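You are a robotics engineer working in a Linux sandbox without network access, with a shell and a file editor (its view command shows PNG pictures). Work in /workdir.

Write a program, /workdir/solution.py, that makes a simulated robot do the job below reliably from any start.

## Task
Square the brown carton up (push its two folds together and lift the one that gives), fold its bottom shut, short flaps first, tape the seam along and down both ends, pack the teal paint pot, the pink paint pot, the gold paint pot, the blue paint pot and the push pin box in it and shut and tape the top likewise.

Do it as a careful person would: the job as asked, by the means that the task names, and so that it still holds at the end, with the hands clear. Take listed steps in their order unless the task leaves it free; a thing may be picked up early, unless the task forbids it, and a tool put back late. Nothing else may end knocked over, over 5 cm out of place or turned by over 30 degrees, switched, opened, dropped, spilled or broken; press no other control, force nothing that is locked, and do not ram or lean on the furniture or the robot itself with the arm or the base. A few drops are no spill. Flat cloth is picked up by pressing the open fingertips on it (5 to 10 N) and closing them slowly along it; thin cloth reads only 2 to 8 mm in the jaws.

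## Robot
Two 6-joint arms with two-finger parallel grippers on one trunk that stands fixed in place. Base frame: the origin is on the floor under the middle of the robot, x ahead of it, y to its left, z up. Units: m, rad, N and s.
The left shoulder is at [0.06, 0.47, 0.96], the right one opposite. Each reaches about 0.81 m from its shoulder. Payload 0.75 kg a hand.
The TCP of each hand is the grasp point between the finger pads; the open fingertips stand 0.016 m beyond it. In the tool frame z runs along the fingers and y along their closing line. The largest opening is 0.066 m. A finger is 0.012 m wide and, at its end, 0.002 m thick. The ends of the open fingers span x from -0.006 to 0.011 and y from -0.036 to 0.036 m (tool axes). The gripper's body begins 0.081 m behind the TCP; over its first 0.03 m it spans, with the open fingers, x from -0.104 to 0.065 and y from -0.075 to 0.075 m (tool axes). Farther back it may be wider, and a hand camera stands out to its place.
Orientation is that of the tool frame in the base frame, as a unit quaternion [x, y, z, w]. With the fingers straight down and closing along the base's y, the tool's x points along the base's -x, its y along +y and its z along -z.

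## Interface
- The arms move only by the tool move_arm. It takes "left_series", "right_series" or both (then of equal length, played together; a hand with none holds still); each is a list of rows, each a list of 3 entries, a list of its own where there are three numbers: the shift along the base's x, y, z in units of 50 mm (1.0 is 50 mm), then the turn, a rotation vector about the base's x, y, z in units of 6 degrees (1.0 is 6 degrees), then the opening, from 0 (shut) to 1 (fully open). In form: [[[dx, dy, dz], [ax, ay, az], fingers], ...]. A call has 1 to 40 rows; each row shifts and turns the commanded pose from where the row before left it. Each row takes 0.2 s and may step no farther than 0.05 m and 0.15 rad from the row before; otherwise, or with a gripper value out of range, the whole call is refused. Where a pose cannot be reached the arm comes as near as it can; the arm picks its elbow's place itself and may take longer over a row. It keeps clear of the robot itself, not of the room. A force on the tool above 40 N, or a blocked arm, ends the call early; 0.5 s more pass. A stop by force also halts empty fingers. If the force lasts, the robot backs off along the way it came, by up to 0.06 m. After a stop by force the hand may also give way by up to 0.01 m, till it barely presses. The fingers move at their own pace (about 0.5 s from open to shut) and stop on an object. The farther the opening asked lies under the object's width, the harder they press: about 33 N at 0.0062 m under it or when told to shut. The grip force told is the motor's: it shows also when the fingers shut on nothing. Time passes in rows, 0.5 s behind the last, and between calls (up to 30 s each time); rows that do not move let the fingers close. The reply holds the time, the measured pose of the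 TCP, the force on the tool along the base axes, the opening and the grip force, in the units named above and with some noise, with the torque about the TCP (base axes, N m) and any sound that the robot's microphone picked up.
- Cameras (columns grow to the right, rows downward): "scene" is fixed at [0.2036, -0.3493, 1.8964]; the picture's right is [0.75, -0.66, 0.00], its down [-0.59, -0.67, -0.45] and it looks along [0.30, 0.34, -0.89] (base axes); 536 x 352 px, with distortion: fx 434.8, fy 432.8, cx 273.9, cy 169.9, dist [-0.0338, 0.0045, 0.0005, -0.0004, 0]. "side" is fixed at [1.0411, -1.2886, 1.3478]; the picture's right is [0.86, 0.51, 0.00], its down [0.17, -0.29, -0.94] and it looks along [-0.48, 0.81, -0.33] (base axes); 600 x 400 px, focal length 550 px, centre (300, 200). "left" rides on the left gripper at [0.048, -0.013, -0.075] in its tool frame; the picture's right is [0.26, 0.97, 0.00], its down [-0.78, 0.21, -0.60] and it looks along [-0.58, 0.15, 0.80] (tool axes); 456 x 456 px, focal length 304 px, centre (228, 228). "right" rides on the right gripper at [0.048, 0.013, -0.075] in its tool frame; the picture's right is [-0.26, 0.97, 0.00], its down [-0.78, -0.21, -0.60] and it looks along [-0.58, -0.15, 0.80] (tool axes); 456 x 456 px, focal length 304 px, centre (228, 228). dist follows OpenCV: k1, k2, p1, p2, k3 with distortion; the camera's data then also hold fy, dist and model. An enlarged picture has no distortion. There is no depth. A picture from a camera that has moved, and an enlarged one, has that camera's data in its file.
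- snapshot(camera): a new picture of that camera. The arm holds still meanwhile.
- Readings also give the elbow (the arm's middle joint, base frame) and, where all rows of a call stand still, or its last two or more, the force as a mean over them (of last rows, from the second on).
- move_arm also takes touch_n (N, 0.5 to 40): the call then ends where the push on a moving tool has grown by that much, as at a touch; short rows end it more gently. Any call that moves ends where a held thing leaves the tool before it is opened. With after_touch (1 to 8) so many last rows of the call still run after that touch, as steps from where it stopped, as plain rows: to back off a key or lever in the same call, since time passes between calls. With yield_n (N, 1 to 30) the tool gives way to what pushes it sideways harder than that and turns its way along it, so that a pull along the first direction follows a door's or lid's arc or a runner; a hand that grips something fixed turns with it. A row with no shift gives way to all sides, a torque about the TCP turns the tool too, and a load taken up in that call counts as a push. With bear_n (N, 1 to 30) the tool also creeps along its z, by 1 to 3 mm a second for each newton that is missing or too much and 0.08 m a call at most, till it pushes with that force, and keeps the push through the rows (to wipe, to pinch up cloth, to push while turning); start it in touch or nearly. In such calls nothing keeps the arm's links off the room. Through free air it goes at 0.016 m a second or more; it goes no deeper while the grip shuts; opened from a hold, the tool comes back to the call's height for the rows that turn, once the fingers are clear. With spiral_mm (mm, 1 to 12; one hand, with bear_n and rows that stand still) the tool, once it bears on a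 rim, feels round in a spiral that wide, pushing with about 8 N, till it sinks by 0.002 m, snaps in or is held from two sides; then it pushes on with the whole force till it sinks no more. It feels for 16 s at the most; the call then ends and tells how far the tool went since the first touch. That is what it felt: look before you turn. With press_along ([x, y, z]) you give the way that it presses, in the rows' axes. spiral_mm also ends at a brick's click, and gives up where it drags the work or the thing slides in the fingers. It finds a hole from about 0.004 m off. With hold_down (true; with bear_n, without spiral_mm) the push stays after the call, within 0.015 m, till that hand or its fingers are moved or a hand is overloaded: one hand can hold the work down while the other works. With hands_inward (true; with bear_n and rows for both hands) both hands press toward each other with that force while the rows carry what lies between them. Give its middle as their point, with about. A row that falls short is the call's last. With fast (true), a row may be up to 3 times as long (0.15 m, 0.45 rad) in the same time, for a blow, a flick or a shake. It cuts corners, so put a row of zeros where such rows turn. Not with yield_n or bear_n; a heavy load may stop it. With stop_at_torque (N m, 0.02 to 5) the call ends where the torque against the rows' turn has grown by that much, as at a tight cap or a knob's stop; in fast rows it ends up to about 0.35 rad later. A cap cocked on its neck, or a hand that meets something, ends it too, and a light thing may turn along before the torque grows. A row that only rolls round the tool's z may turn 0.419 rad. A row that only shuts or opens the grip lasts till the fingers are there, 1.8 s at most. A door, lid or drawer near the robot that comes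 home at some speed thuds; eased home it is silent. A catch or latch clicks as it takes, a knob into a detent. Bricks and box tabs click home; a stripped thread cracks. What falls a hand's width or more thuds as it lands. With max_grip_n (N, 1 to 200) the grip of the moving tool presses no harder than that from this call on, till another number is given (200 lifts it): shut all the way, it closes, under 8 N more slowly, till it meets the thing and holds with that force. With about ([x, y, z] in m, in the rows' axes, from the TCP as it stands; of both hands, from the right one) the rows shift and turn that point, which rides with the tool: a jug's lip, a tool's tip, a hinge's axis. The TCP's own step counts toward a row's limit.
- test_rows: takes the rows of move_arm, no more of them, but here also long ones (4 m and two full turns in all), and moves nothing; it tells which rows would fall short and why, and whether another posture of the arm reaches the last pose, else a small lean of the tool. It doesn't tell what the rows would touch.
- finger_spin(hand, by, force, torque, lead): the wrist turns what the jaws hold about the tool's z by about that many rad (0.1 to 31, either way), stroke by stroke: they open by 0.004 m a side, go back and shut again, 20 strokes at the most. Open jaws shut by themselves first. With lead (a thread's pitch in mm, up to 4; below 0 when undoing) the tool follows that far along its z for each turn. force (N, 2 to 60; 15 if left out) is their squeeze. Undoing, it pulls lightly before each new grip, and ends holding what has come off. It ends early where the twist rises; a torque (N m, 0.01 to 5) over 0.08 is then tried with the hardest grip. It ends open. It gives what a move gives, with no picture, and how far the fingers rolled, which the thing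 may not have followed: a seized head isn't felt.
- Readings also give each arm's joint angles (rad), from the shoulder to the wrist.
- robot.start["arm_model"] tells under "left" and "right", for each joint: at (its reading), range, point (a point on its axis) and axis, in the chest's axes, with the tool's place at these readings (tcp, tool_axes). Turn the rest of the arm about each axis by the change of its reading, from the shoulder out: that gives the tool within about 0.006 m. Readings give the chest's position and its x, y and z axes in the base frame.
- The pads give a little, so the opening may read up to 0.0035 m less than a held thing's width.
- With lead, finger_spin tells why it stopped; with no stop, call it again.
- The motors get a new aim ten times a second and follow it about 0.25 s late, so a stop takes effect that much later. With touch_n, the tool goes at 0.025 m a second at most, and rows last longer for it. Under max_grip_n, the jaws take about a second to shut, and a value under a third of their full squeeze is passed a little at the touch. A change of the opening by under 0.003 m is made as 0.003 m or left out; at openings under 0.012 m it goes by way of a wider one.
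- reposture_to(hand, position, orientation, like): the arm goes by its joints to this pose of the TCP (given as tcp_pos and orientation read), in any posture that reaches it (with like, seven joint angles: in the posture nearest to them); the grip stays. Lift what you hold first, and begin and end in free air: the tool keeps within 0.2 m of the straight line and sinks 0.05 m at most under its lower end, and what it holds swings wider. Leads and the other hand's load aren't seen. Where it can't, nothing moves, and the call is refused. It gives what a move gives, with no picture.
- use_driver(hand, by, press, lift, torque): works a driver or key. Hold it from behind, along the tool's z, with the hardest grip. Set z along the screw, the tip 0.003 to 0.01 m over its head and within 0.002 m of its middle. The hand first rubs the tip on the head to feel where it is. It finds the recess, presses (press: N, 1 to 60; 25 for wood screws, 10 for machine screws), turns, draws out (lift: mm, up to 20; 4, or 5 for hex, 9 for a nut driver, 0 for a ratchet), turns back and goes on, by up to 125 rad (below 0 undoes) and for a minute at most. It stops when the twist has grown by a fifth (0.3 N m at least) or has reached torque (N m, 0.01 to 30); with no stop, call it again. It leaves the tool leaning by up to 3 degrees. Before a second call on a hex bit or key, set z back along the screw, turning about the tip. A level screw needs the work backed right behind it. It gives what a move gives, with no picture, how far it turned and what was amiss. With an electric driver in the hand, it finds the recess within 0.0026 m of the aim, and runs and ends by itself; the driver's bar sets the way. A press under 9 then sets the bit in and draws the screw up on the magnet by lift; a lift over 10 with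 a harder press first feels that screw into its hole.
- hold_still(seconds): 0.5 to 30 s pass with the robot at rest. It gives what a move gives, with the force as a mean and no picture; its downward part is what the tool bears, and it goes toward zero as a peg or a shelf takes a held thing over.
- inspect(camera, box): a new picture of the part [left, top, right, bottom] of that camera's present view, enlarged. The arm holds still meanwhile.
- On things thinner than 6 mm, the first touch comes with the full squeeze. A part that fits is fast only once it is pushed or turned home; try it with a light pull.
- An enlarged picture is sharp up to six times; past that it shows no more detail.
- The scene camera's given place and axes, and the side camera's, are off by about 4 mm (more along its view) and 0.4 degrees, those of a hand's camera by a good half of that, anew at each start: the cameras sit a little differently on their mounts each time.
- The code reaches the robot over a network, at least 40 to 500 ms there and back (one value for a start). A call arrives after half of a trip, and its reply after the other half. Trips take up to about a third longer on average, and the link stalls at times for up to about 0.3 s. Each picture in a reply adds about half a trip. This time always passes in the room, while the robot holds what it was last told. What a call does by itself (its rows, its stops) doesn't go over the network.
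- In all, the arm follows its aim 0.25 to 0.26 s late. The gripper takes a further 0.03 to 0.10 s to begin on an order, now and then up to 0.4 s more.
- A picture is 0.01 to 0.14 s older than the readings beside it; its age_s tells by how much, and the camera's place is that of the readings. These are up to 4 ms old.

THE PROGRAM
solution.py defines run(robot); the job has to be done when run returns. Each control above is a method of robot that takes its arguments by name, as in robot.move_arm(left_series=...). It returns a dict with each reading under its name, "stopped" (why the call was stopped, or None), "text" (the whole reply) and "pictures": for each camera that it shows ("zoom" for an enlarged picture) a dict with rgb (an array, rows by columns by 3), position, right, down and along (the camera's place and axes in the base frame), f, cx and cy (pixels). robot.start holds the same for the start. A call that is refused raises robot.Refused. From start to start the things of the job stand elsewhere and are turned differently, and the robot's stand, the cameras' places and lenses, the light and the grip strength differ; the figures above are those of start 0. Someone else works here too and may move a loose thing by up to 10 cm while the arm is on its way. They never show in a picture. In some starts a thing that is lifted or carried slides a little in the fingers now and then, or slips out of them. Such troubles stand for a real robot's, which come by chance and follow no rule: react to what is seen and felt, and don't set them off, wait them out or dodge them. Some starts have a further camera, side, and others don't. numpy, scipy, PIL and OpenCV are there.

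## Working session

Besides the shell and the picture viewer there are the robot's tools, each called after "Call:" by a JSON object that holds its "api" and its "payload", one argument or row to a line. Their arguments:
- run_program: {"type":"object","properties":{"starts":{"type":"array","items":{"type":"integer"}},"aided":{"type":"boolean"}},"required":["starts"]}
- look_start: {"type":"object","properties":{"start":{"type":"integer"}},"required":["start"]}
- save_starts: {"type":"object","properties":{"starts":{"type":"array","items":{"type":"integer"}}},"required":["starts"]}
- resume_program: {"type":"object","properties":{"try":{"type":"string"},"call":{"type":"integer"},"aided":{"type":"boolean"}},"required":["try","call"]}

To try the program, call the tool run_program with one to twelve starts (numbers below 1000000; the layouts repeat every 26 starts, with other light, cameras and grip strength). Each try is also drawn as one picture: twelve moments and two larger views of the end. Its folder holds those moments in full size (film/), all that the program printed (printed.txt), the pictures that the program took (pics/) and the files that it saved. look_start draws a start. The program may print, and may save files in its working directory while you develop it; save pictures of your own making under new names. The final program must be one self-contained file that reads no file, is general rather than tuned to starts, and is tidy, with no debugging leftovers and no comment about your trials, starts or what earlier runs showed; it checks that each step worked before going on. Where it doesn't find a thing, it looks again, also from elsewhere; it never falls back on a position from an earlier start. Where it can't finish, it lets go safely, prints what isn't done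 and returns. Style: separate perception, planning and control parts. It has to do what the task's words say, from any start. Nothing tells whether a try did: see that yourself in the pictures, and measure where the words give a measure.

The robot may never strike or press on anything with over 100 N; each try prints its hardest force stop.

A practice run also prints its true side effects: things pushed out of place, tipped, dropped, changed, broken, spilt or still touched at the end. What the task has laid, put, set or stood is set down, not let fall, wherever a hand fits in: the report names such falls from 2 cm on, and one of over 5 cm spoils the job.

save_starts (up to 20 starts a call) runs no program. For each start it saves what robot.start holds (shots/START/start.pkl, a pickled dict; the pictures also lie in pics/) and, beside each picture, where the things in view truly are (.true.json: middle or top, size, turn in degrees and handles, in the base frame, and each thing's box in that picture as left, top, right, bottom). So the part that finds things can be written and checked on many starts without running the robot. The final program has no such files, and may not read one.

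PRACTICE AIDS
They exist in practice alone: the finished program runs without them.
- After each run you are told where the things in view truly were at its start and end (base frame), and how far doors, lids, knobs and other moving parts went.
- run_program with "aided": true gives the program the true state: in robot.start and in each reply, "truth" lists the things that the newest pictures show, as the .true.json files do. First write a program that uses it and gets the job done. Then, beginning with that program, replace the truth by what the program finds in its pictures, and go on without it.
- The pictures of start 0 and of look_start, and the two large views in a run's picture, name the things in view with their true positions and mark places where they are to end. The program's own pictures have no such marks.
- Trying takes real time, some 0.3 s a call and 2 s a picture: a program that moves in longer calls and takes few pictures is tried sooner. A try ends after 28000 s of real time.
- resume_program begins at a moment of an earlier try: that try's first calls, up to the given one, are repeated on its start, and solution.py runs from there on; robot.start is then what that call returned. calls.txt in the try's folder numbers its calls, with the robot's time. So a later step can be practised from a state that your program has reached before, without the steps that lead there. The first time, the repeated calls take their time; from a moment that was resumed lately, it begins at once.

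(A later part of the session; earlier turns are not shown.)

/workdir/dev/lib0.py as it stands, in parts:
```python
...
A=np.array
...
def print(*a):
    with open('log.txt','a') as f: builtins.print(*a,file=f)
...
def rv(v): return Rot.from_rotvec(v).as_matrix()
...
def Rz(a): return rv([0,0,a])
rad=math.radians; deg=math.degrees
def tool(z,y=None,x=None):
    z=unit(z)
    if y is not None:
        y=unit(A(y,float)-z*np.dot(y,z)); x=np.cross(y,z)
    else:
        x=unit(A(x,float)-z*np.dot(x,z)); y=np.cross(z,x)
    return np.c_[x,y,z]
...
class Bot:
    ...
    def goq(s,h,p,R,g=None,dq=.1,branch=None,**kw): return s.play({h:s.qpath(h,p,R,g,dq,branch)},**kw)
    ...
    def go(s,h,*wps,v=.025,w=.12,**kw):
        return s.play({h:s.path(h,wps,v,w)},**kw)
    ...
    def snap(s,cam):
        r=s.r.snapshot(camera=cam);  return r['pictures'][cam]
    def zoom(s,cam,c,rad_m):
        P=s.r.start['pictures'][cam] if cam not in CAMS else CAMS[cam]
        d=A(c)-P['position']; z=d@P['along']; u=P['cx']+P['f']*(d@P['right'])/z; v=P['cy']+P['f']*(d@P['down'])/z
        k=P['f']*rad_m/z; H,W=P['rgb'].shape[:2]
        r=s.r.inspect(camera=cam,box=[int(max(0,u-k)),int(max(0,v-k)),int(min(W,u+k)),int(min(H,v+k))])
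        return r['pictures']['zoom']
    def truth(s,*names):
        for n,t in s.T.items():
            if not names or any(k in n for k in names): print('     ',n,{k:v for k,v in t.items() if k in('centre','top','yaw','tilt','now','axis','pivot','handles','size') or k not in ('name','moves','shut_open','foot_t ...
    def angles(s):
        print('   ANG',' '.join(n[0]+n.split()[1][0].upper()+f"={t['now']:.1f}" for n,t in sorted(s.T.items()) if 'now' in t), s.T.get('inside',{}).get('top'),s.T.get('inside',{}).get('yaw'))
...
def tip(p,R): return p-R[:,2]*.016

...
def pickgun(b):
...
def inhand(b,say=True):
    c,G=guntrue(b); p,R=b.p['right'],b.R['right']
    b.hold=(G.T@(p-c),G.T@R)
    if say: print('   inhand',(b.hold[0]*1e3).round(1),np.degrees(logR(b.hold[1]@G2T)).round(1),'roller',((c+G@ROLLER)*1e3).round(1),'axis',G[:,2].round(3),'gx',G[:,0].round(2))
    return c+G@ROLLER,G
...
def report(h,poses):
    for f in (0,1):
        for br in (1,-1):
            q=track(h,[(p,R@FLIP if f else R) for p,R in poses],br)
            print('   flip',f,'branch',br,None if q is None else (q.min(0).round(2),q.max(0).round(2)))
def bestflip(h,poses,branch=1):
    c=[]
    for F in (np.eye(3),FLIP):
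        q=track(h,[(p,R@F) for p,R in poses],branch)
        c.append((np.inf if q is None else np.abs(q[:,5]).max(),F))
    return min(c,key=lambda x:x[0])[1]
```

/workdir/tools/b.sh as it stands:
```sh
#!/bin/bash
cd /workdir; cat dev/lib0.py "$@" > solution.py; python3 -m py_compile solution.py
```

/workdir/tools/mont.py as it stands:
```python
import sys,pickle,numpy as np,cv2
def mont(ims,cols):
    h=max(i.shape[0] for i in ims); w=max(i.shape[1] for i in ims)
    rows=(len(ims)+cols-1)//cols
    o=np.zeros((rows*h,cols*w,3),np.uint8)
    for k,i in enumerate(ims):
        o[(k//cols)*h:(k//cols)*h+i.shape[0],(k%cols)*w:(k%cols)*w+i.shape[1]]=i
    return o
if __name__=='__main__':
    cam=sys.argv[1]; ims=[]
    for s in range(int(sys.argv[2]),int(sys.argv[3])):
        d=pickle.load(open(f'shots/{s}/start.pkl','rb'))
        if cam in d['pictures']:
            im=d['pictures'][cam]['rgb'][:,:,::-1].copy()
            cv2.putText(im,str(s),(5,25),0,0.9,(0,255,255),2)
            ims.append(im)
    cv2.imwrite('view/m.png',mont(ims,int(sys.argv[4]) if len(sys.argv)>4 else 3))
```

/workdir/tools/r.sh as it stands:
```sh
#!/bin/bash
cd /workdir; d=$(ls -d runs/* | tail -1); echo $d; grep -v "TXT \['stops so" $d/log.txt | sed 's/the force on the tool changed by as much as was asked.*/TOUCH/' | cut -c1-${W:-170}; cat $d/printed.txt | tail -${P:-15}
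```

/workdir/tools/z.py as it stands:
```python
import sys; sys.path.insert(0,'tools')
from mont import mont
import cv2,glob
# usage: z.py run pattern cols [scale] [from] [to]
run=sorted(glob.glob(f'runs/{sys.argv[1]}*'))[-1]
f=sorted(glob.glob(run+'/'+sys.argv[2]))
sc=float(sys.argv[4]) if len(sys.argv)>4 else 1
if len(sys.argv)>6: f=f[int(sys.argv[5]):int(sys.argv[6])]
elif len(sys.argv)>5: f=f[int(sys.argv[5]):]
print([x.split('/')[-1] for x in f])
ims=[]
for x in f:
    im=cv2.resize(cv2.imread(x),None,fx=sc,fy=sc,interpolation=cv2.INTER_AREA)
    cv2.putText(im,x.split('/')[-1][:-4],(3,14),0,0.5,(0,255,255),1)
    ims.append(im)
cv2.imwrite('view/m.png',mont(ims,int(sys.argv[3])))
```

Call:
{"api": "resume_program", "payload": {
  "try": "035_start20",
  "call": 112,
  "aided": true
}}

```text
start 20: the program ran to its end; ended at 288 s after 16 calls; force stops 0; side effects: kit carton is still touched; kit carton front bottom is still touched; kit carton left bottom is still touched; kit carton right bottom is still touched; picture: runs/038_start20/film.png
truly, at the start (base frame, m): brown carton middle [0.43, 0.025, 0.742], turned -90.0 degrees; teal paint pot middle [0.59, 0.215, 0.76], turned -79.0 degrees; brown carton inside top [0.388, 0.025, 0.818], turned -90.0 degrees; pink paint pot middle [0.57, 0.3, 0.76], turned -76.0 degrees; gold paint pot middle [0.605, -0.285, 0.76], turned -99.0 degrees; blue paint pot middle [0.62, -0.37, 0.76], turned -103.0 degrees; push pin box middle [0.45, 0.28, 0.757], turned -87.0 degrees; brown carton back bottom flap middle [0.344, -0.125, 0.751], turned to 0.0 degrees (shut 90.0, open 0.0); brown carton back wall middle [0.43, -0.125, 0.751], turned to 178.0 degrees (shut 90.0, open 0.0); brown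 carton front bottom flap middle [0.344, 0.025, 0.742], turned to 0.0 degrees (shut 90.0, open 0.0); brown carton left bottom flap middle [0.348, 0.055, 0.748], turned to 0.0 degrees (shut 90.0, open 0.0); brown carton back top flap middle [0.516, -0.125, 0.751], turned to 0.0 degrees (shut 90.0, open 0.0); brown carton left wall middle [0.43, 0.055, 0.748], turned to 2.0 degrees (shut 90.0, open 0.0); brown carton front top flap middle [0.516, 0.025, 0.742], turned to 0.0 degrees (shut 90.0, open 0.0); brown carton left top flap middle [0.512, 0.055, 0.748], turned to 0.0 degrees (shut 90.0, open 0.0); red tape gun middle [0.442, -0.421, 0.769], turned 10.0 degrees
truly, at the end (base frame, m): brown carton middle [0.381, -0.048, 0.896], turned -4.0 degrees; teal paint pot middle [0.59, 0.215, 0.76], turned -79.0 degrees; brown carton inside top [0.387, 0.036, 0.919], turned -4.0 degrees; pink paint pot middle [0.57, 0.3, 0.76], turned -76.0 degrees; gold paint pot middle [0.605, -0.285, 0.76], turned -99.0 degrees; blue paint pot middle [0.62, -0.37, 0.76], turned -103.0 degrees; push pin box middle [0.447, 0.281, 0.757], turned -88.0 degrees; brown carton front bottom flap middle [0.382, -0.027, 0.979], turned to 1.6 degrees (shut 90.0, open 0.0); brown carton back wall middle [0.392, 0.101, 0.86], turned to 90.4 degrees (shut 90.0, open 0.0); brown carton left bottom flap middle [0.316, 0.038, 0.908], turned to 110.3 degrees (shut 90.0, open 0.0); brown carton right bottom flap middle [0.457, 0.029, 0.909], turned to 108.6 degrees (shut 90.0, open 0.0); brown carton back bottom flap middle [0.394, 0.122, 0.944], turned to -1.3 degrees (shut 90.0, open 0.0); brown carton left wall middle [0.28, 0.034, 0.878], turned to 89.6 degrees (shut 90.0, open 0.0); brown carton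 right wall middle [0.493, 0.019, 0.878], turned to 89.6 degrees (shut 90.0, open 0.0); brown carton back top flap middle [0.391, 0.08, 0.777], turned to 2.3 degrees (shut 90.0, open 0.0); brown carton front top flap middle [0.379, -0.067, 0.812], turned to 1.2 degrees (shut 90.0, open 0.0)
truly, parts that move: brown carton back bottom flap turns from 90 (shut) to 0 (open) degrees: 0 at the start, -1.3 to 0 on the way, -1.3 at the end; brown carton back wall turns from 90 (shut) to 0 (open) degrees: 178 at the start, 90.4 to 178 on the way, 90.4 at the end; brown carton front bottom flap turns from 90 (shut) to 0 (open) degrees: 0 at the start, -0.7 to 5.7 on the way, 1.6 at the end; brown carton left bottom flap turns from 90 (shut) to 0 (open) degrees: 0 at the start, 0 to 110.3 on the way, 110.3 at the end; brown carton back top flap turns from 90 (shut) to 0 (open) degrees: 0 at the start, -0.8 to 2.3 on the way, 2.3 at the end; brown carton left wall turns from 90 (shut) to 0 (open) degrees: 2 at the start, 2 to 89.6 on the way, 89.6 at the end; brown carton front top flap turns from 90 (shut) to 0 (open) degrees: 0 at the start, 0 to 2.3 on the way, 1.2 at the end; brown carton left top flap turns from 90 (shut) to 0 (open) degrees: 0 at the start, -0.6 to 0 on the way, -0.6 at the end
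```

```bash
cd /workdir; tools/r.sh | grep -v flip | sed 's/[bf]T=[-0-9.]* //g; s/[lr]T=[-0-9.]* //g; s/[br]W=[-0-9.]* //g'; python3 tools/z.py $(ls runs | tail -1) 'pics/*.png' 4 0.9 
```

```text
runs/038_start20
#113 l p 378 29 963 e 5 -6 -11 | 3 3 0 F 5 -7 0 w 57.0
#114 l p 377 30 935 e 4 -5 -4 | 2 2 -0 F 7 -11 5 w 56.2
   ANG bB=-1.2 fB=-0.3 lB=75.4 lW=87.3 rB=72.0 [0.375, 0.003, 0.906] 2.0
#115 l p 377 30 933 e 4 -5 1 | 2 2 -0 F 6 -10 6 w 55.1
   ANG bB=-1.2 fB=-0.6 lB=77.2 lW=87.3 rB=73.4 [0.375, 0.003, 0.906] 2.0
#116 l p 377 29 931 e 5 -6 6 | 1 2 -0 F 4 -7 10 w 54.1
   ANG bB=-1.2 fB=-0.6 lB=78.8 lW=87.3 rB=75.0 [0.375, 0.002, 0.906] 2.0
#117 l p 377 28 928 e 5 -7 10 | 1 1 -0 F 3 -5 10 w 52.8
   ANG bB=-1.2 fB=-0.7 lB=81.1 lW=87.3 rB=77.0 [0.375, 0.001, 0.906] 2.0
#118 l p 377 28 924 e 5 -7 13 | 1 1 -0 F 2 -5 13 w 51.5
   ANG bB=-1.2 fB=-0.7 lB=84.3 lW=87.4 rB=80.0 [0.376, 0.001, 0.906] 2.0
#119 l p 377 28 922 e 5 -7 11 | 1 1 -0 F 3 -4 10 w 50.7
   ANG bB=-1.2 fB=-0.7 lB=85.8 lW=87.4 rB=81.5 [0.376, 0.001, 0.906] 2.0
#120 l p 377 28 918 e 4 -8 14 | 1 1 -0 F 1 -2 11 w 50.0
   ANG bB=-1.2 fB=-0.7 lB=88.9 lW=87.4 rB=84.6 [0.376, 0.0, 0.906] 2.0
#121 l p 376 30 901 e 4 -5 4 | 1 2 -0 F 2 -2 3 w 51.9
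   ANG bB=-1.3 fB=-0.7 lB=103.9 lW=87.5 rB=98.8 [0.377, 0.002, 0.909] 2.0
   q [ 0.71  0.05  1.65 -0.17  1.26 -2.39] -> [0.54 0.11 1.91 1.13 0.89 1.45]
#122 r p 371 -120 1016 e -2 1 10 | -2 1 2 F 1 1 4 w 0.0
#123 r p 374 -109 988 e 1 -3 12 | -2 1 1 F 1 1 2 w 0.0
#124 r p 377 -84 974 e 4 -10 5 | -2 1 0 F -5 -8 0 w 0.0
   ANG bB=-1.3 fB=5.7 lB=105.5 lW=87.4 rB=101.5 [0.38, 0.009, 0.91] 2.0
#125 r p 378 -70 965 e 6 -13 3 | -3 1 -0 F -6 -10 1 w 0.0
   ANG bB=-1.3 fB=5.2 lB=108.2 lW=88.6 rB=105.5 [0.384, 0.021, 0.916] -1.0
#126 r p 380 -58 955 e 7 -13 5 | -3 2 -1 F -5 -11 4 w 0.0
   ANG bB=-1.3 fB=1.6 lB=110.1 lW=89.5 rB=108.3 [0.387, 0.036, 0.919] -4.0
      carton {'centre': [0.381, -0.048, 0.896], 'size': [0.21, 0.096, 0.004], 'yaw': -4.0, 'tilt': 103}
      back wall {'centre': [0.392, 0.101, 0.86], 'axis': [0.02, 0.23, 0.97], 'pivot': [0.497, 0.092, 0.861], 'now': 90.4}
      left wall {'centre': [0.28, 0.034, 0.878], 'axis': [0.02, 0.23, 0.97], 'pivot': [0.287, 0.106, 0.861], 'now': 89.6}
      right wall {'centre': [0.493, 0.019, 0.878], 'axis': [0.02, 0.23, 0.97], 'pivot': [0.486, -0.054, 0.895], 'now': 89.6}
['173_zoom.png', '174_zoom.png']
```

View /workdir/view/m.png

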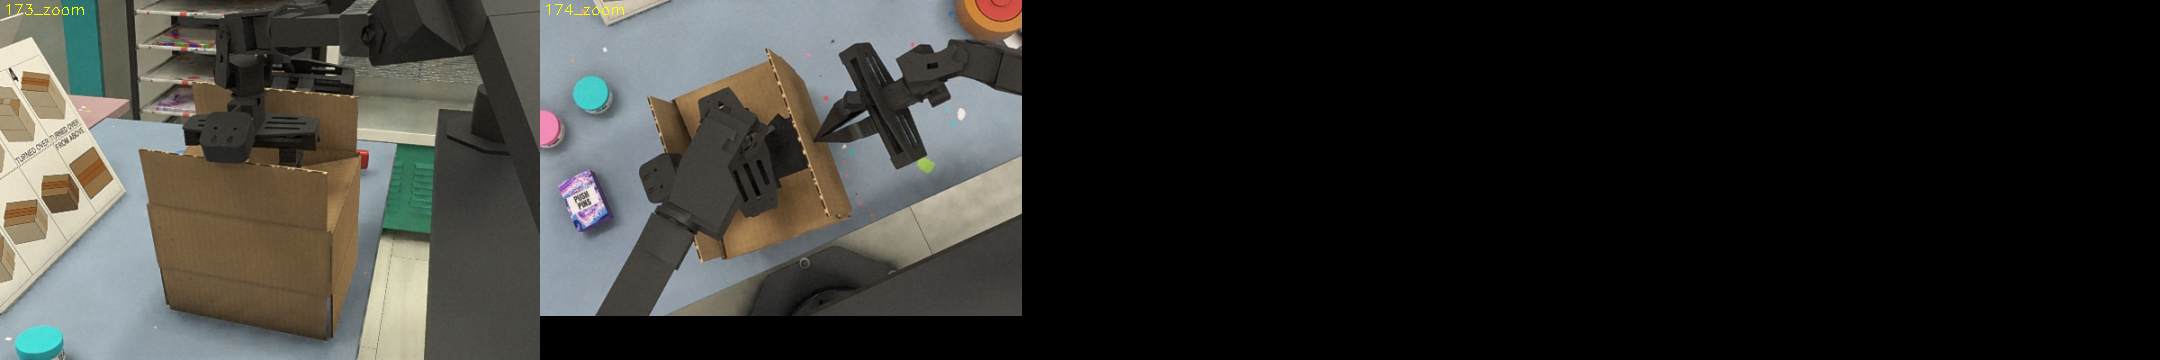

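```bash
cd /workdir; cat > dev/e22.py <<'E'
def run(robot):
    b=Bot(robot,('038',121,20))
    Z=A([0,0,1.]); ex=A([1,0,0.]); ey=A([0,1,0.])
    c=A([.3785,.002,.914]); L=Rz(rad(1.5))[:,0]; W=np.cross(Z,L)
    R0=tool(L*np.sin(rad(60))-Z*np.cos(rad(60)),y=W); hg=c-W*.077
    def B(a,back=0,F=np.eye(3)):
        Q=rv(-L*rad(a)); return hg+Q@(-L*.088+Z*.05-R0[:,2]*back),Q@R0@F
    ps=[B(a) for a in (0,20,40,60,75)]; report('right',ps); F=bestflip('right',ps); print(F.diagonal(),(R0@F)[:,0])
    b.goq('right',*B(0,.07,F),.5,branch=1)
    e=b.p['right']-b.cmd['right'][0]
    b.go('right',B(0,0,F),v=.012); b.go('right',(None,None,0)); b.angles()
    for a in (20,40,60):
        b.go('right',B(a-10,0,F),B(a,0,F),v=.01); b.angles()
    b.zoom('side',c,.22); b.zoom('scene',c,.2)
    p,R=b.cmd['left']
    b.go('left',(p+Z*.012,R,.3)); b.go('left',(p+Z*.06,R,0),(p+Z*.11+ey*.04,tool(-Z-ey*.4,x=-ey),0)); b.angles()
    b.truth('carton','wall')
E
tools/b.sh dev/e22.py; cat > tools/r.sh <<'E'
#!/bin/bash
cd /workdir; d=$(ls -d runs/* | tail -1); echo $d; grep -v "TXT \['stops so" $d/log.txt | sed 's/the force on the tool changed by as much as was asked.*/TOUCH/' | cut -c1-${W:-170}; cat $d/printed.txt | tail -${P:-4}
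E
```

```text
(no output)
```

Call:
{"api": "resume_program", "payload": {
  "try": "038_start20",
  "call": 121,
  "aided": true
}}

```text
start 20: the program ran to its end; ended at 296 s after 11 calls; force stops 0; side effects: kit carton front bottom is still touched; picture: runs/039_start20/film.png
truly, at the start (base frame, m): brown carton middle [0.43, 0.025, 0.742], turned -90.0 degrees; teal paint pot middle [0.59, 0.215, 0.76], turned -79.0 degrees; brown carton inside top [0.388, 0.025, 0.818], turned -90.0 degrees; pink paint pot middle [0.57, 0.3, 0.76], turned -76.0 degrees; gold paint pot middle [0.605, -0.285, 0.76], turned -99.0 degrees; blue paint pot middle [0.62, -0.37, 0.76], turned -103.0 degrees; push pin box middle [0.45, 0.28, 0.757], turned -87.0 degrees; brown carton back bottom flap middle [0.344, -0.125, 0.751], turned to 0.0 degrees (shut 90.0, open 0.0); brown carton back wall middle [0.43, -0.125, 0.751], turned to 178.0 degrees (shut 90.0, open 0.0); brown carton front bottom flap middle [0.344, 0.025, 0.742], turned to 0.0 degrees (shut 90.0, open 0.0); brown carton left bottom flap middle [0.348, 0.055, 0.748], turned to 0.0 degrees (shut 90.0, open 0.0); brown carton back top flap middle [0.516, -0.125, 0.751], turned to 0.0 degrees (shut 90.0, open 0.0); brown carton left wall middle [0.43, 0.055, 0.748], turned to 2.0 degrees (shut 90.0, open 0.0); brown carton front top flap middle [0.516, 0.025, 0.742], turned to 0.0 degrees (shut 90.0, open 0.0); brown carton left top flap middle [0.512, 0.055, 0.748], turned to 0.0 degrees (shut 90.0, open 0.0); red tape gun middle [0.442, -0.421, 0.769], turned 10.0 degrees
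truly, at the end (base frame, m): brown carton middle [0.384, -0.075, 0.872], turned 4.0 degrees; teal paint pot middle [0.59, 0.215, 0.76], turned -79.0 degrees; brown carton inside top [0.378, 0.003, 0.91], turned 4.0 degrees; pink paint pot middle [0.57, 0.3, 0.76], turned -76.0 degrees; gold paint pot middle [0.605, -0.285, 0.76], turned -99.0 degrees; blue paint pot middle [0.62, -0.37, 0.76], turned -103.0 degrees; push pin box middle [0.447, 0.281, 0.757], turned -88.0 degrees; brown carton back bottom flap middle [0.377, 0.083, 0.951], turned to -1.3 degrees (shut 90.0, open 0.0); brown carton left bottom flap middle [0.312, -0.002, 0.913], turned to 88.6 degrees (shut 90.0, open 0.0); brown carton left wall middle [0.274, -0.005, 0.867], turned to 88.2 degrees (shut 90.0, open 0.0); brown carton front bottom flap middle [0.381, -0.041, 0.94], turned to 56.2 degrees (shut 90.0, open 0.0); brown carton right bottom flap middle [0.449, 0.009, 0.916], turned to 86.3 degrees (shut 90.0, open 0.0); brown carton back wall middle [0.379, 0.078, 0.865], turned to 91.8 degrees (shut 90.0, open 0.0); brown carton left top flap middle [0.275, -0.009, 0.785], turned to -0.6 degrees (shut 90.0, open 0.0); brown carton right wall middle [0.488, 0.008, 0.87], turned to 88.2 degrees (shut 90.0, open 0.0); brown carton back top flap middle [0.38, 0.075, 0.779], turned to -1.5 degrees (shut 90.0, open 0.0)
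truly, parts that move: brown carton back bottom flap turns from 90 (shut) to 0 (open) degrees: 0 at the start, -1.3 to 0 on the way, -1.3 at the end; brown carton back wall turns from 90 (shut) to 0 (open) degrees: 178 at the start, 91.4 to 178 on the way, 91.8 at the end; brown carton front bottom flap turns from 90 (shut) to 0 (open) degrees: 0 at the start, -0.7 to 56.2 on the way, 56.2 at the end; brown carton left bottom flap turns from 90 (shut) to 0 (open) degrees: 0 at the start, 0 to 106.7 on the way, 88.6 at the end; brown carton back top flap turns from 90 (shut) to 0 (open) degrees: 0 at the start, -1.5 to 1 on the way, -1.5 at the end; brown carton left wall turns from 90 (shut) to 0 (open) degrees: 2 at the start, 2 to 88.6 on the way, 88.2 at the end; brown carton front top flap turns from 90 (shut) to 0 (open) degrees: 0 at the start, 0 to 2.3 on the way, 1.2 at the end; brown carton left top flap turns from 90 (shut) to 0 (open) degrees: 0 at the start, -0.6 to 0 on the way, -0.6 at the end
```

```bash
cd /workdir; tools/r.sh | sed 's/[bf]T=[-0-9.]* //g; s/[lr]T=[-0-9.]* //g; s/[br]W=[-0-9.]* //g'; python3 tools/z.py $(ls runs | tail -1) 'pics/*.png' 2 1 
```

```text
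runs/039_start20
   flip 0 branch 1 (array([ 1.42,  0.29,  1.17, -1.27,  1.15,  0.8 ]), array([ 1.47,  0.91,  1.87, -1.12,  1.83,  2.03]))
   flip 0 branch -1 None
   flip 1 branch 1 (array([ 1.42,  0.29,  1.17, -1.27,  1.15, -2.34]), array([ 1.47,  0.91,  1.87, -1.12,  1.83, -1.11]))
   flip 1 branch -1 None
[1. 1. 1.] [-0.4998 -0.0131 -0.866 ]
   q [ 0.71  0.05  1.65 -0.17  1.26 -2.39] -> [ 1.57  0.21  1.85 -1.11  1.31  2.  ]
#122 r p 255 -96 1006 e 1 -1 10 | -1 -1 -1 F 0 1 2 w 33.3
#123 r p 234 -81 1008 e 2 -3 9 | -1 -1 -1 F 0 -1 2 w 33.3
#124 r p 290 -78 975 e -3 -1 11 | -1 -1 -1 F -0 2 3 w 33.3
#125 r p 293 -80 974 e 0 -3 10 | -1 -1 -2 F -1 -0 2 w 2.5
   ANG bB=-1.3 fB=1.6 lB=104.6 lW=87.4 rB=100.6 [0.38, 0.008, 0.907] 1.0
#126 r p 294 -65 969 e 2 -5 8 | -0 -1 -1 F -0 -8 1 w 2.5
   ANG bB=-1.3 fB=17.9 lB=105.0 lW=88.0 rB=101.3 [0.381, 0.008, 0.907] 3.0
#127 r p 291 -47 960 e -1 -2 7 | -0 -1 -0 F -1 -7 2 w 2.7
   ANG bB=-1.3 fB=36.6 lB=105.7 lW=88.0 rB=102.2 [0.38, 0.006, 0.908] 3.0
#128 r p 290 -35 945 e -1 -1 6 | -0 -1 1 F -1 -7 2 w 2.7
   ANG bB=-1.3 fB=55.8 lB=106.6 lW=88.6 rB=103.2 [0.379, 0.004, 0.91] 4.0
#131 l p 374 34 902 e 2 -1 -7 | 3 2 -1 F -5 7 -2 w 19.9
#132 l p 379 68 998 e 7 -7 -9 | 3 2 -0 F 8 -9 1 w 0.0
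   ANG bB=-1.3 fB=56.2 lB=88.6 lW=88.2 rB=86.3 [0.378, 0.003, 0.91] 4.0
      carton {'centre': [0.384, -0.075, 0.872], 'size': [0.21, 0.096, 0.004], 'yaw': 4.0, 'tilt': 93}
      left wall {'centre': [0.274, -0.005, 0.867], 'axis': [-0.01, 0.04, 1.0], 'pivot': [0.274, 0.07, 0.864], 'now': 88.2}
      back wall {'centre': [0.379, 0.078, 0.865], 'axis': [-0.01, 0.04, 1.0], 'pivot': [0.484, 0.083, 0.866], 'now': 91.8}
      right wall {'centre': [0.488, 0.008, 0.87], 'axis': [-0.01, 0.04, 1.0], 'pivot': [0.488, -0.067, 0.873], 'now': 88.2}
['176_zoom.png', '177_zoom.png']
```

View /workdir/view/m.png

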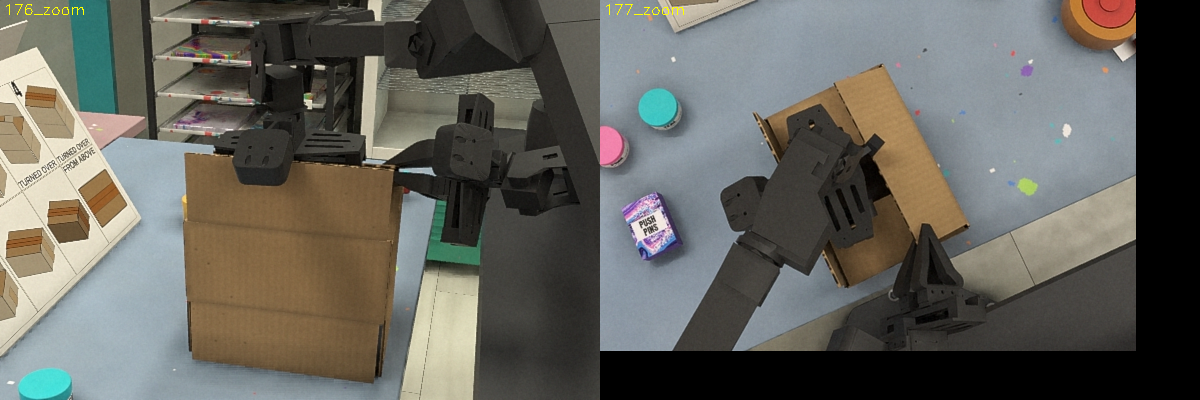

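```bash
cd /workdir; cat > dev/e23.py <<'E'
def run(robot):
    b=Bot(robot,('039',132,20))
    Z=A([0,0,1.]); ex=A([1,0,0.]); ey=A([0,1,0.])
    c=A([.3785,.002,.914]); L=Rz(rad(1.5))[:,0]; W=np.cross(Z,L)
    R0=tool(L*np.sin(rad(60))-Z*np.cos(rad(60)),y=W); hg=c-W*.077
    def B(a,back=0):
        Q=rv(-L*rad(a)); return hg+Q@(-L*.088+Z*.05-R0[:,2]*back)-Z*.008,Q@R0
    def pose(s,a,r,lean,off=0):
        R=tool(-Z-s*ey*np.tan(rad(lean)),x=-s*ey)
        d=Z*np.cos(rad(a))-s*ey*np.sin(rad(a)); n=Z*np.sin(rad(a))+s*ey*np.cos(rad(a))
        return tip(c+s*ey*.077+d*r+n*(.004+off)-ex*.02,R),R,0
    def up(p,h): return (p[0]+Z*h,p[1],p[2])
    b.go('right',B(60))
    b.go('left',up(pose(1,0,.055,35,.03),.04),pose(1,0,.055,35,.015))
    for a in (20,45,70,95,115):
        b.go('left',pose(1,a,.05,35),v=.01); b.angles()
    b.go('right',B(70),B(78),v=.01); b.angles()
    b.r.hold_still(seconds=3)
    b.go('right',B(55),v=.01); b.go('right',(None,None,.3)); b.go('right',B(55,.05)); b.angles()
    b.go('left',pose(1,50,.05,35,.01),up(pose(1,50,.05,35,.01),.04)); b.angles()
    b.go('right',(b.cmd['right'][0]+A([-.02,-.2,.05]),))
    t=b.T['inside']; c=A(t['top'])+A([.003,0,.008]); L=Rz(rad(t['yaw']))[:,0]; W=np.cross(Z,L)
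    RL=tool(-Z+L*np.tan(rad(25)),y=W); p=c-L*.055
    F=bestflip('left',[(p,RL)]); print(F.diagonal())
    b.goq('left',tip(p+Z*.07,RL),RL,1,branch=1)
    for h in (.03,.01,-.01,-.025):
        b.go('left',(tip(p+Z*h,RL),),v=.01); b.angles()
    b.zoom('side',c,.22); b.zoom('scene',c,.2)
    b.truth('carton','wall')
    b.goq('right',A([.38,-.44,.95]),tool(-Z,y=ey),1,branch=1)
    b.snap('scene'); b.truth('gun')
    pickgun(b); inhand(b); b.angles()
E
tools/b.sh dev/e23.py; cat > tools/f.sh <<'E'
#!/bin/bash
cd /workdir; tools/r.sh | sed 's/[bf]T=[-0-9.]* //g; s/[lr]T=[-0-9.]* //g; s/[br]W=[-0-9.]* //g'
E
chmod +x tools/f.sh
```

```text
(no output)
```

Call:
{"api": "resume_program", "payload": {
  "try": "039_start20",
  "call": 132,
  "aided": true
}}

```text
start 20: the program crashed; ended at 320 s after 14 calls; force stops 0; side effects: none; picture: runs/040_start20/film.png
truly, at the start (base frame, m): brown carton middle [0.43, 0.025, 0.742], turned -90.0 degrees; teal paint pot middle [0.59, 0.215, 0.76], turned -79.0 degrees; brown carton inside top [0.388, 0.025, 0.818], turned -90.0 degrees; pink paint pot middle [0.57, 0.3, 0.76], turned -76.0 degrees; gold paint pot middle [0.605, -0.285, 0.76], turned -99.0 degrees; blue paint pot middle [0.62, -0.37, 0.76], turned -103.0 degrees; push pin box middle [0.45, 0.28, 0.757], turned -87.0 degrees; brown carton back bottom flap middle [0.344, -0.125, 0.751], turned to 0.0 degrees (shut 90.0, open 0.0); brown carton back wall middle [0.43, -0.125, 0.751], turned to 178.0 degrees (shut 90.0, open 0.0); brown carton front bottom flap middle [0.344, 0.025, 0.742], turned to 0.0 degrees (shut 90.0, open 0.0); brown carton left bottom flap middle [0.348, 0.055, 0.748], turned to 0.0 degrees (shut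 90.0, open 0.0); brown carton back top flap middle [0.516, -0.125, 0.751], turned to 0.0 degrees (shut 90.0, open 0.0); brown carton left wall middle [0.43, 0.055, 0.748], turned to 2.0 degrees (shut 90.0, open 0.0); brown carton front top flap middle [0.516, 0.025, 0.742], turned to 0.0 degrees (shut 90.0, open 0.0); brown carton left top flap middle [0.512, 0.055, 0.748], turned to 0.0 degrees (shut 90.0, open 0.0); red tape gun middle [0.442, -0.421, 0.769], turned 10.0 degrees
truly, at the end (base frame, m): brown carton middle [0.314, -0.198, 0.864], turned -6.0 degrees; teal paint pot middle [0.59, 0.215, 0.76], turned -79.0 degrees; brown carton inside top [0.322, -0.122, 0.906], turned -6.0 degrees; pink paint pot middle [0.57, 0.3, 0.76], turned -76.0 degrees; gold paint pot middle [0.605, -0.285, 0.76], turned -99.0 degrees; blue paint pot middle [0.62, -0.37, 0.76], turned -103.0 degrees; push pin box middle [0.447, 0.281, 0.757], turned -88.0 degrees; brown carton front bottom flap middle [0.316, -0.176, 0.943], turned to 35.5 degrees (shut 90.0, open 0.0); brown carton back bottom flap middle [0.329, -0.046, 0.95], turned to 1.4 degrees (shut 90.0, open 0.0); brown carton left bottom flap middle [0.253, -0.115, 0.911], turned to 85.2 degrees (shut 90.0, open 0.0); brown carton back wall middle [0.329, -0.045, 0.864], turned to 90.0 degrees (shut 90.0, open 0.0); brown carton left wall middle [0.215, -0.111, 0.864], turned to 90.0 degrees (shut 90.0, open 0.0); brown carton right bottom flap middle [0.39, -0.129, 0.911], turned to 85.5 degrees (shut 90.0, open 0.0); brown carton back top flap middle [0.329, -0.045, 0.778], turned to -0.5 degrees (shut 90.0, open 0.0); brown carton left top flap middle [0.215, -0.111, 0.782], turned to -0.6 degrees (shut 90.0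, open 0.0); brown carton front top flap middle [0.314, -0.197, 0.778], turned to 1.1 degrees (shut 90.0, open 0.0)
truly, parts that move: brown carton back bottom flap turns from 90 (shut) to 0 (open) degrees: 0 at the start, -1.3 to 12.9 on the way, 1.4 at the end; brown carton back wall turns from 90 (shut) to 0 (open) degrees: 178 at the start, 88.8 to 178 on the way, 90 at the end; brown carton front bottom flap turns from 90 (shut) to 0 (open) degrees: 0 at the start, -0.7 to 78 on the way, 35.5 at the end; brown carton left bottom flap turns from 90 (shut) to 0 (open) degrees: 0 at the start, 0 to 106.7 on the way, 85.2 at the end; brown carton back top flap turns from 90 (shut) to 0 (open) degrees: 0 at the start, -2.3 to 1.2 on the way, -0.5 at the end; brown carton left wall turns from 90 (shut) to 0 (open) degrees: 2 at the start, 2 to 91.2 on the way, 90 at the end; brown carton front top flap turns from 90 (shut) to 0 (open) degrees: 0 at the start, 0 to 1.2 on the way, 1.1 at the end; brown carton left top flap turns from 90 (shut) to 0 (open) degrees: 0 at the start, -0.6 to 0 on the way, -0.6 at the end
Traceback (most recent call last):
  File "solution.py", line 249, in run
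    b.goq('left',tip(p+Z*.07,RL),RL,1,branch=1)
    ~~~~~^^^^^^^^^^^^^^^^^^^^^^^^^^^^^^^^^^^^^^
  File "solution.py", line 136, in goq
    def goq(s,h,p,R,g=None,dq=.1,branch=None,**kw): return s.play({h:s.qpath(h,p,R,g,dq,branch)},**kw)
                                                                     ~~~~~~~^^^^^^^^^^^^^^^^^^^
  File "solution.py", line 127, in qpath
    q1=min(sol,key=lambda q:np.abs(q-q0).sum())
ValueError: min() iterable argument is empty
```

```bash
cd /workdir; tools/f.sh; python3 tools/z.py $(ls runs | tail -1) 'pics/*.png' 3 1 
```

```text
runs/040_start20
#133 r p 290 -36 940 e -1 -2 9 | -1 -1 1 F -2 -7 5 w 2.5
#134 l p 366 104 989 e 8 -3 7 | 1 1 -0 F 1 -0 4 w 0.0
#135 l p 368 82 974 e 9 7 -1 | 2 2 -0 F -6 10 -1 w 0.0
   ANG bB=7.5 fB=60.1 lB=88.7 lW=88.1 rB=86.7 [0.382, -0.003, 0.908] 2.0
#136 l p 375 68 963 e 16 12 -2 | 2 2 1 F -5 14 1 w 0.0
   ANG bB=12.5 fB=60.8 lB=88.8 lW=88.1 rB=86.8 [0.387, -0.016, 0.906] -4.0
#137 l p 382 61 946 e 23 19 -2 | 3 2 2 F -5 15 2 w 0.0
   ANG bB=12.9 fB=61.8 lB=88.8 lW=88.1 rB=86.9 [0.389, -0.026, 0.906] -10.0
#138 l p 389 56 929 e 30 18 2 | 2 1 2 F 3 8 4 w 0.0
   ANG bB=6.5 fB=62.6 lB=88.8 lW=88.1 rB=87.0 [0.389, -0.038, 0.907] -16.0
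#139 l p 387 55 917 e 29 14 8 | 2 1 2 F 6 7 11 w 0.0
   ANG bB=1.6 fB=62.8 lB=88.9 lW=88.1 rB=87.0 [0.389, -0.04, 0.907] -17.0
#140 r p 297 -41 920 e 5 -12 4 | -1 -0 -1 F -3 -19 2 w 2.5
   ANG bB=1.6 fB=77.9 lB=89.3 lW=88.1 rB=88.5 [0.388, -0.041, 0.907] -17.0
#142 r p 294 -46 937 e 3 -9 2 | -4 -1 -1 F -2 1 2 w 3.6
#143 r p 292 -41 935 e 1 -5 -0 | -3 -1 -0 F -1 1 -1 w 19.9
#144 r p 250 -20 957 e 2 -3 8 | -1 -1 0 F -0 -11 0 w 19.8
   ANG bB=1.4 fB=46.0 lB=86.0 lW=90.5 rB=87.1 [0.342, -0.057, 0.906] -37.0
#145 l p 360 55 999 e 2 -4 -11 | 3 3 -1 F -0 1 -5 w 0.0
   ANG bB=1.4 fB=45.8 lB=86.0 lW=90.5 rB=87.1 [0.342, -0.057, 0.906] -37.0
#146 r p 231 -216 1008 e 3 1 9 | -2 -1 0 F 0 6 -2 w 19.6
[1. 1. 1.]
                                                                     ~~~~~~~^^^^^^^^^^^^^^^^^^^
  File "solution.py", line 127, in qpath
    q1=min(sol,key=lambda q:np.abs(q-q0).sum())
ValueError: min() iterable argument is empty
[]Traceback (most recent call last):
  File "/workdir/tools/z.py", line 16, in <module>
    cv2.imwrite('view/m.png',mont(ims,int(sys.argv[3])))
                             ~~~~^^^^^^^^^^^^^^^^^^^^^^
  File "/workdir/tools/mont.py", line 3, in mont
    h=max(i.shape[0] for i in ims); w=max(i.shape[1] for i in ims)
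ValueError: max() iterable argument is empty
```

View /workdir/view/m.png

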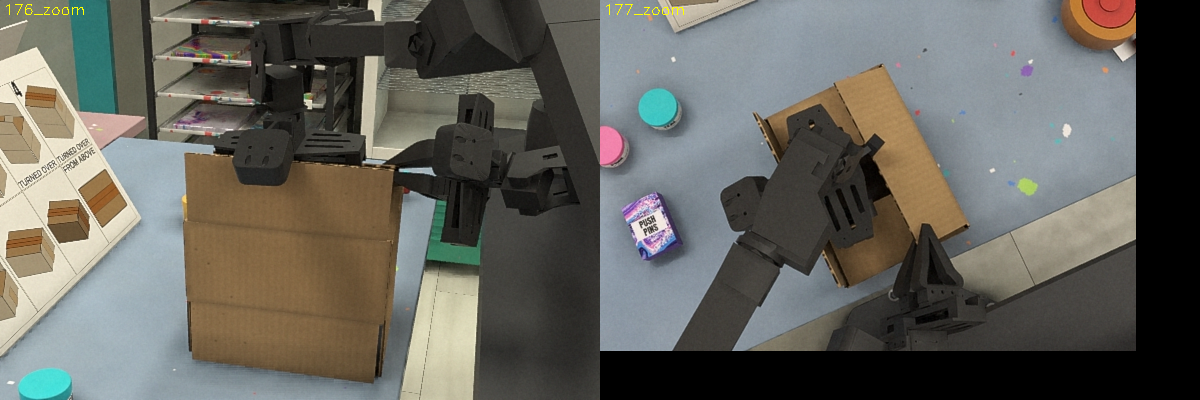

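```bash
cd /workdir; sed -i 's/^cv2.imwrite/import numpy as np\nif not ims: ims=[np.zeros((20,20,3),"uint8")]\ncv2.imwrite/' tools/z.py; cat >> dev/lib0.py <<'E'
Z=A([0,0,1.]); ex=A([1,0,0.]); ey=A([0,1,0.])
def box(b,top=.914):
    t=b.T['inside']; a=t['yaw']; a=(a+90)%180-90
    L=Rz(rad(a))[:,0]; c=A(t['top']); c[2]=top
    return c,L,np.cross(Z,L)
E
cat > dev/e23.py <<'E'
def run(robot):
    b=Bot(robot,('039',132,20))
    c=A([.3785,.002,.914]); L=Rz(rad(1.5))[:,0]; W=np.cross(Z,L)
    def B(s,a,back=0,dz=-.008):
        R0=tool(L*np.sin(rad(60))-Z*np.cos(rad(60)),y=W); hg=c+s*W*.077
        Q=rv(s*L*rad(a)); return hg+Q@(-L*.088+Z*.05-R0[:,2]*back)+Z*dz,Q@R0
    b.go('left',(b.cmd['left'][0]+A([-.03,.14,.04]),))
    b.go('right',B(-1,70),B(-1,82),v=.01); b.angles()
    b.r.hold_still(seconds=3)
    b.go('right',B(-1,65),B(-1,48),v=.01); b.angles(); b.go('right',(None,None,.55)); b.go('right',B(-1,48,.06)); b.angles()
    b.go('right',(b.cmd['right'][0]+A([-.02,-.05,.05]),),(b.cmd['right'][0]+A([.0,-.25,.05]),))
    c,L,W=box(b)
    report('left',[B(1,a) for a in (0,40,80)])
    b.goq('left',*B(1,0,.07),.55,branch=1)
    b.go('left',B(1,0),v=.012); b.go('left',(None,None,0)); b.angles()
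    for a in (20,40,60,82):
        b.go('left',B(1,a-10),B(1,a),v=.01); b.angles()
    b.r.hold_still(seconds=3)
    b.go('left',B(1,65),B(1,48),v=.01); b.angles(); b.go('left',(None,None,.55)); b.go('left',B(1,48,.06)); b.angles()
    b.zoom('side',c,.22)
    c,L,W=box(b)
    RL=tool(-Z+L*np.tan(rad(25)),y=W); p=c-L*.055
    b.go('left',(b.cmd['left'][0]+A([0,0,.05]),))
    b.goq('left',tip(p+Z*.08,RL),RL,1,branch=1)
    for h in (.03,.01,-.01,-.025):
        b.go('left',(tip(p+Z*h,RL),),v=.01); b.angles()
    b.zoom('side',c,.22); b.zoom('scene',c,.2)
    b.truth('carton','wall')
    b.goq('right',A([.38,-.44,.95]),tool(-Z,y=ey),1,branch=1)
    b.snap('scene'); b.truth('gun')
    pickgun(b); inhand(b); b.angles()
E
tools/b.sh dev/e23.py
```

```text
(no output)
```

Call:
{"api": "resume_program", "payload": {
  "try": "039_start20",
  "call": 132,
  "aided": true
}}

```text
start 20: the program ran to its end; ended at 359 s after 34 calls; force stops 0; side effects: kit carton back is still touched; kit carton left bottom is still touched; kit carton back bottom is still touched; kit gun is still touched; picture: runs/041_start20/film.png
truly, at the start (base frame, m): brown carton middle [0.43, 0.025, 0.742], turned -90.0 degrees; teal paint pot middle [0.59, 0.215, 0.76], turned -79.0 degrees; brown carton inside top [0.388, 0.025, 0.818], turned -90.0 degrees; pink paint pot middle [0.57, 0.3, 0.76], turned -76.0 degrees; gold paint pot middle [0.605, -0.285, 0.76], turned -99.0 degrees; blue paint pot middle [0.62, -0.37, 0.76], turned -103.0 degrees; push pin box middle [0.45, 0.28, 0.757], turned -87.0 degrees; brown carton back bottom flap middle [0.344, -0.125, 0.751], turned to 0.0 degrees (shut 90.0, open 0.0); brown carton back wall middle [0.43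, -0.125, 0.751], turned to 178.0 degrees (shut 90.0, open 0.0); brown carton front bottom flap middle [0.344, 0.025, 0.742], turned to 0.0 degrees (shut 90.0, open 0.0); brown carton left bottom flap middle [0.348, 0.055, 0.748], turned to 0.0 degrees (shut 90.0, open 0.0); brown carton back top flap middle [0.516, -0.125, 0.751], turned to 0.0 degrees (shut 90.0, open 0.0); brown carton left wall middle [0.43, 0.055, 0.748], turned to 2.0 degrees (shut 90.0, open 0.0); brown carton front top flap middle [0.516, 0.025, 0.742], turned to 0.0 degrees (shut 90.0, open 0.0); brown carton left top flap middle [0.512, 0.055, 0.748], turned to 0.0 degrees (shut 90.0, open 0.0); red tape gun middle [0.442, -0.421, 0.769], turned 10.0 degrees
truly, at the end (base frame, m): brown carton middle [0.41, -0.112, 0.864], turned 10.0 degrees; teal paint pot middle [0.59, 0.215, 0.76], turned -79.0 degrees; pink paint pot middle [0.57, 0.3, 0.76], turned -76.0 degrees; gold paint pot middle [0.605, -0.285, 0.76], turned -99.0 degrees; blue paint pot middle [0.62, -0.37, 0.76], turned -103.0 degrees; push pin box middle [0.447, 0.281, 0.757], turned -88.0 degrees; brown carton left bottom flap middle [0.329, -0.048, 0.908], turned to 90.0 degrees (shut 90.0, open 0.0); brown carton back bottom flap middle [0.388, 0.016, 0.941], turned to 39.2 degrees (shut 90.0, open 0.0); red tape gun middle [0.438, -0.426, 0.932], turned 9.0 degrees; brown carton back wall middle [0.384, 0.04, 0.864], turned to 90.4 degrees (shut 90.0, open 0.0); brown carton left wall middle [0.291, -0.054, 0.864], turned to 89.6 degrees (shut 90.0, open 0.0); brown carton front bottom flap middle [0.405, -0.086, 0.94], turned to 43.3 degrees (shut 90.0, open 0.0); brown carton right bottom flap middle [0.464, -0.024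, 0.911], turned to 86.2 degrees (shut 90.0, open 0.0); brown carton left top flap middle [0.291, -0.055, 0.781], turned to -0.6 degrees (shut 90.0, open 0.0); brown carton back top flap middle [0.383, 0.044, 0.777], turned to -6.5 degrees (shut 90.0, open 0.0); brown carton right wall middle [0.502, -0.018, 0.864], turned to 89.6 degrees (shut 90.0, open 0.0)
truly, parts that move: brown carton back bottom flap turns from 90 (shut) to 0 (open) degrees: 0 at the start, -1.3 to 71.3 on the way, 39.2 at the end; brown carton back wall turns from 90 (shut) to 0 (open) degrees: 178 at the start, 90.2 to 178 on the way, 90.4 at the end; brown carton front bottom flap turns from 90 (shut) to 0 (open) degrees: 0 at the start, 0 to 78.9 on the way, 43.3 at the end; brown carton left bottom flap turns from 90 (shut) to 0 (open) degrees: 0 at the start, 0 to 90.2 on the way, 90 at the end; brown carton back top flap turns from 90 (shut) to 0 (open) degrees: 0 at the start, -6.5 to 3.4 on the way, -6.5 at the end; brown carton left wall turns from 90 (shut) to 0 (open) degrees: 2 at the start, 2 to 89.8 on the way, 89.6 at the end; brown carton front top flap turns from 90 (shut) to 0 (open) degrees: 0 at the start, 0 to 0 on the way, 0 at the end; brown carton left top flap turns from 90 (shut) to 0 (open) degrees: 0 at the start, -0.6 to 0 on the way, -0.6 at the end
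```

```bash
cd /workdir; tools/f.sh; python3 tools/z.py $(ls runs | tail -1) 'pics/*.png' 4 .8 
```

```text
runs/041_start20
#133 l p 351 209 1049 e 9 -6 2 | 2 2 -0 F 6 -4 2 w 0.0
#134 r p 291 -30 921 e -0 -2 8 | -1 -1 1 F -2 -10 3 w 2.5
   ANG bB=-1.3 fB=78.9 lB=89.4 lW=88.0 rB=88.6 [0.379, 0.001, 0.91] 3.0
#136 r p 290 -40 946 e -1 0 6 | -3 -1 1 F -0 8 4 w 2.5
   ANG bB=-1.3 fB=52.0 lB=88.7 lW=87.6 rB=85.4 [0.378, 0.005, 0.907] 4.0
#137 r p 289 -40 943 e -2 -0 3 | -2 -1 1 F 0 7 0 w 36.5
#138 r p 240 -22 965 e 1 -3 5 | -2 -1 0 F -0 -10 1 w 36.5
   ANG bB=-1.3 fB=43.0 lB=88.5 lW=87.6 rB=83.9 [0.379, 0.004, 0.906] 4.0
#139 r p 237 -268 1019 e -2 2 9 | -1 -1 0 F -1 6 -0 w 36.5
   flip 0 branch 1 (array([-1.46,  0.35,  0.99,  1.08,  1.25, -2.07]), array([-1.44,  1.03,  1.8 ,  1.27,  1.95, -0.68]))
   flip 0 branch -1 None
   flip 1 branch 1 (array([-1.46,  0.35,  0.99,  1.08,  1.25,  1.08]), array([-1.44,  1.03,  1.8 ,  1.27,  1.95,  2.46]))
   flip 1 branch -1 None
   q [-0.57 -0.08  1.75 -0.33  1.27 -2.07] -> [-1.59  0.3   1.75  1.06  1.41 -2.03]
#140 l p 231 66 997 e 5 -5 6 | 1 -0 1 F 1 -1 2 w 35.9
#141 l p 288 70 962 e 3 -5 6 | 1 -0 1 F -0 -0 4 w 35.9
#142 l p 289 69 961 e 3 -5 5 | 1 -0 1 F -2 1 2 w 2.5
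   ANG bB=2.2 fB=42.5 lB=88.5 lW=87.6 rB=83.7 [0.38, 0.011, 0.906] 5.0
#143 l p 291 55 959 e 4 -3 6 | 1 -1 0 F -2 8 2 w 2.5
   ANG bB=20.0 fB=38.1 lB=86.9 lW=88.9 rB=84.4 [0.384, 0.011, 0.907] 5.0
#144 l p 293 40 950 e 5 -3 6 | 1 -1 0 F -1 11 4 w 2.7
   ANG bB=40.3 fB=37.7 lB=85.9 lW=89.8 rB=86.1 [0.387, 0.01, 0.906] 5.0
#145 l p 295 30 936 e 6 -2 5 | 1 -1 -0 F -1 11 3 w 2.5
   ANG bB=61.1 fB=37.7 lB=87.4 lW=89.2 rB=88.2 [0.387, 0.01, 0.906] 5.0
#146 l p 292 16 936 e 3 -9 23 | -3 -3 -2 F -2 8 14 w 3.2
   ANG bB=71.3 fB=37.7 lB=88.3 lW=89.4 rB=88.7 [0.384, -0.002, 0.915] 3.0
#148 l p 294 32 942 e 6 -6 3 | 3 -2 -1 F 2 -11 3 w 2.5
   ANG bB=52.8 fB=37.7 lB=86.8 lW=89.4 rB=87.6 [0.386, 0.006, 0.908] 3.0
#149 l p 293 33 940 e 5 -5 1 | 2 -1 -0 F 1 -7 2 w 35.9
#150 l p 245 9 961 e 7 -3 1 | 2 -1 -0 F -0 12 1 w 36.5
   ANG bB=39.1 fB=37.7 lB=86.4 lW=89.4 rB=86.5 [0.387, 0.005, 0.906] 3.0
#152 l p 245 8 998 e 7 -4 -12 | 3 -1 -0 F 0 1 -4 w 36.5
   q [-1.55  0.76  1.01  1.12  1.92 -1.02] -> [-1.21  0.54  1.02  0.42  1.45 -1.28]
#153 l p 331 -2 994 e 6 -4 -15 | 5 0 -0 F 0 -0 -4 w 65.9
#154 l p 331 -3 958 e 5 -5 -0 | 2 -0 0 F 3 -6 3 w 65.9
   ANG bB=38.8 fB=43.7 lB=87.0 lW=89.2 rB=86.6 None None
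#155 l p 331 -3 944 e 6 -5 5 | 2 -0 0 F 1 -3 5 w 65.9
   ANG bB=42.8 fB=43.6 lB=86.9 lW=89.4 rB=86.8 None None
#156 l p 332 -3 932 e 6 -5 14 | 1 -1 0 F 1 -3 12 w 65.9
   ANG bB=41.0 fB=43.3 lB=87.6 lW=89.5 rB=86.5 [0.395, -0.029, 0.906] 10.0
#157 l p 332 -7 930 e 7 -9 26 | 0 -2 -0 F 0 -5 20 w 65.9
   ANG bB=39.5 fB=43.3 lB=90.2 lW=89.7 rB=86.2 [0.396, -0.036, 0.906] 10.0
      carton {'centre': [0.409, -0.112, 0.864], 'size': [0.21, 0.096, 0.004], 'yaw': 10.0, 'tilt': 90}
      back wall {'centre': [0.384, 0.04, 0.864], 'axis': [0.0, 0.0, 1.0], 'pivot': [0.487, 0.056, 0.864], 'now': 90.3}
      left wall {'centre': [0.291, -0.054, 0.864], 'axis': [0.0, 0.0, 1.0], 'pivot': [0.28, 0.02, 0.864], 'now': 89.7}
      right wall {'centre': [0.502, -0.017, 0.864], 'axis': [0.0, 0.0, 1.0], 'pivot': [0.513, -0.092, 0.864], 'now': 89.7}
   q [ 1.56 -0.08  2.32 -1.08  1.62  1.41] -> [ 0.09 -0.05  2.01  0.    1.19  0.09]
#160 r p 373 -441 954 e -7 -1 4 | -2 0 0 F -3 0 -4 w 65.9
      red tape gun {'centre': [0.442, -0.421, 0.769], 'size': [0.307, 0.125, 0.058], 'yaw': 10.0, 'tilt': 0, 'handles': [[0.353, -0.454, 0.769]]}
#162 r p 403 -444 888 e -1 1 13 | -1 -1 -0 F 1 1 2 w 65.9
#163 r p 403 -445 807 e -1 1 12 | -1 -1 0 F 1 0 2 w 65.9
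#164 r p 402 -445 764 e -2 1 13 | -1 -1 0 F 2 0 3 w 65.9
#165 r p 401 -447 763 e -3 -0 12 | -1 -1 0 F 1 0 4 w 22.4
#166 r p 397 -448 951 e -7 -3 -4 | -1 2 -0 F 0 -0 -9 w 21.7
   inhand [-48.  -16.2  -4.1] [  0.  -26.2  -0.2] roller [ 570.  -454.6  866.6] axis [0.46  0.097 0.883] gx [ 0.87  0.14 -0.47]
   ANG bB=39.2 fB=43.3 lB=90.0 lW=89.6 rB=86.2 None None
['203_zoom.png', '210_zoom.png', '211_zoom.png', '214_scene.png']
```

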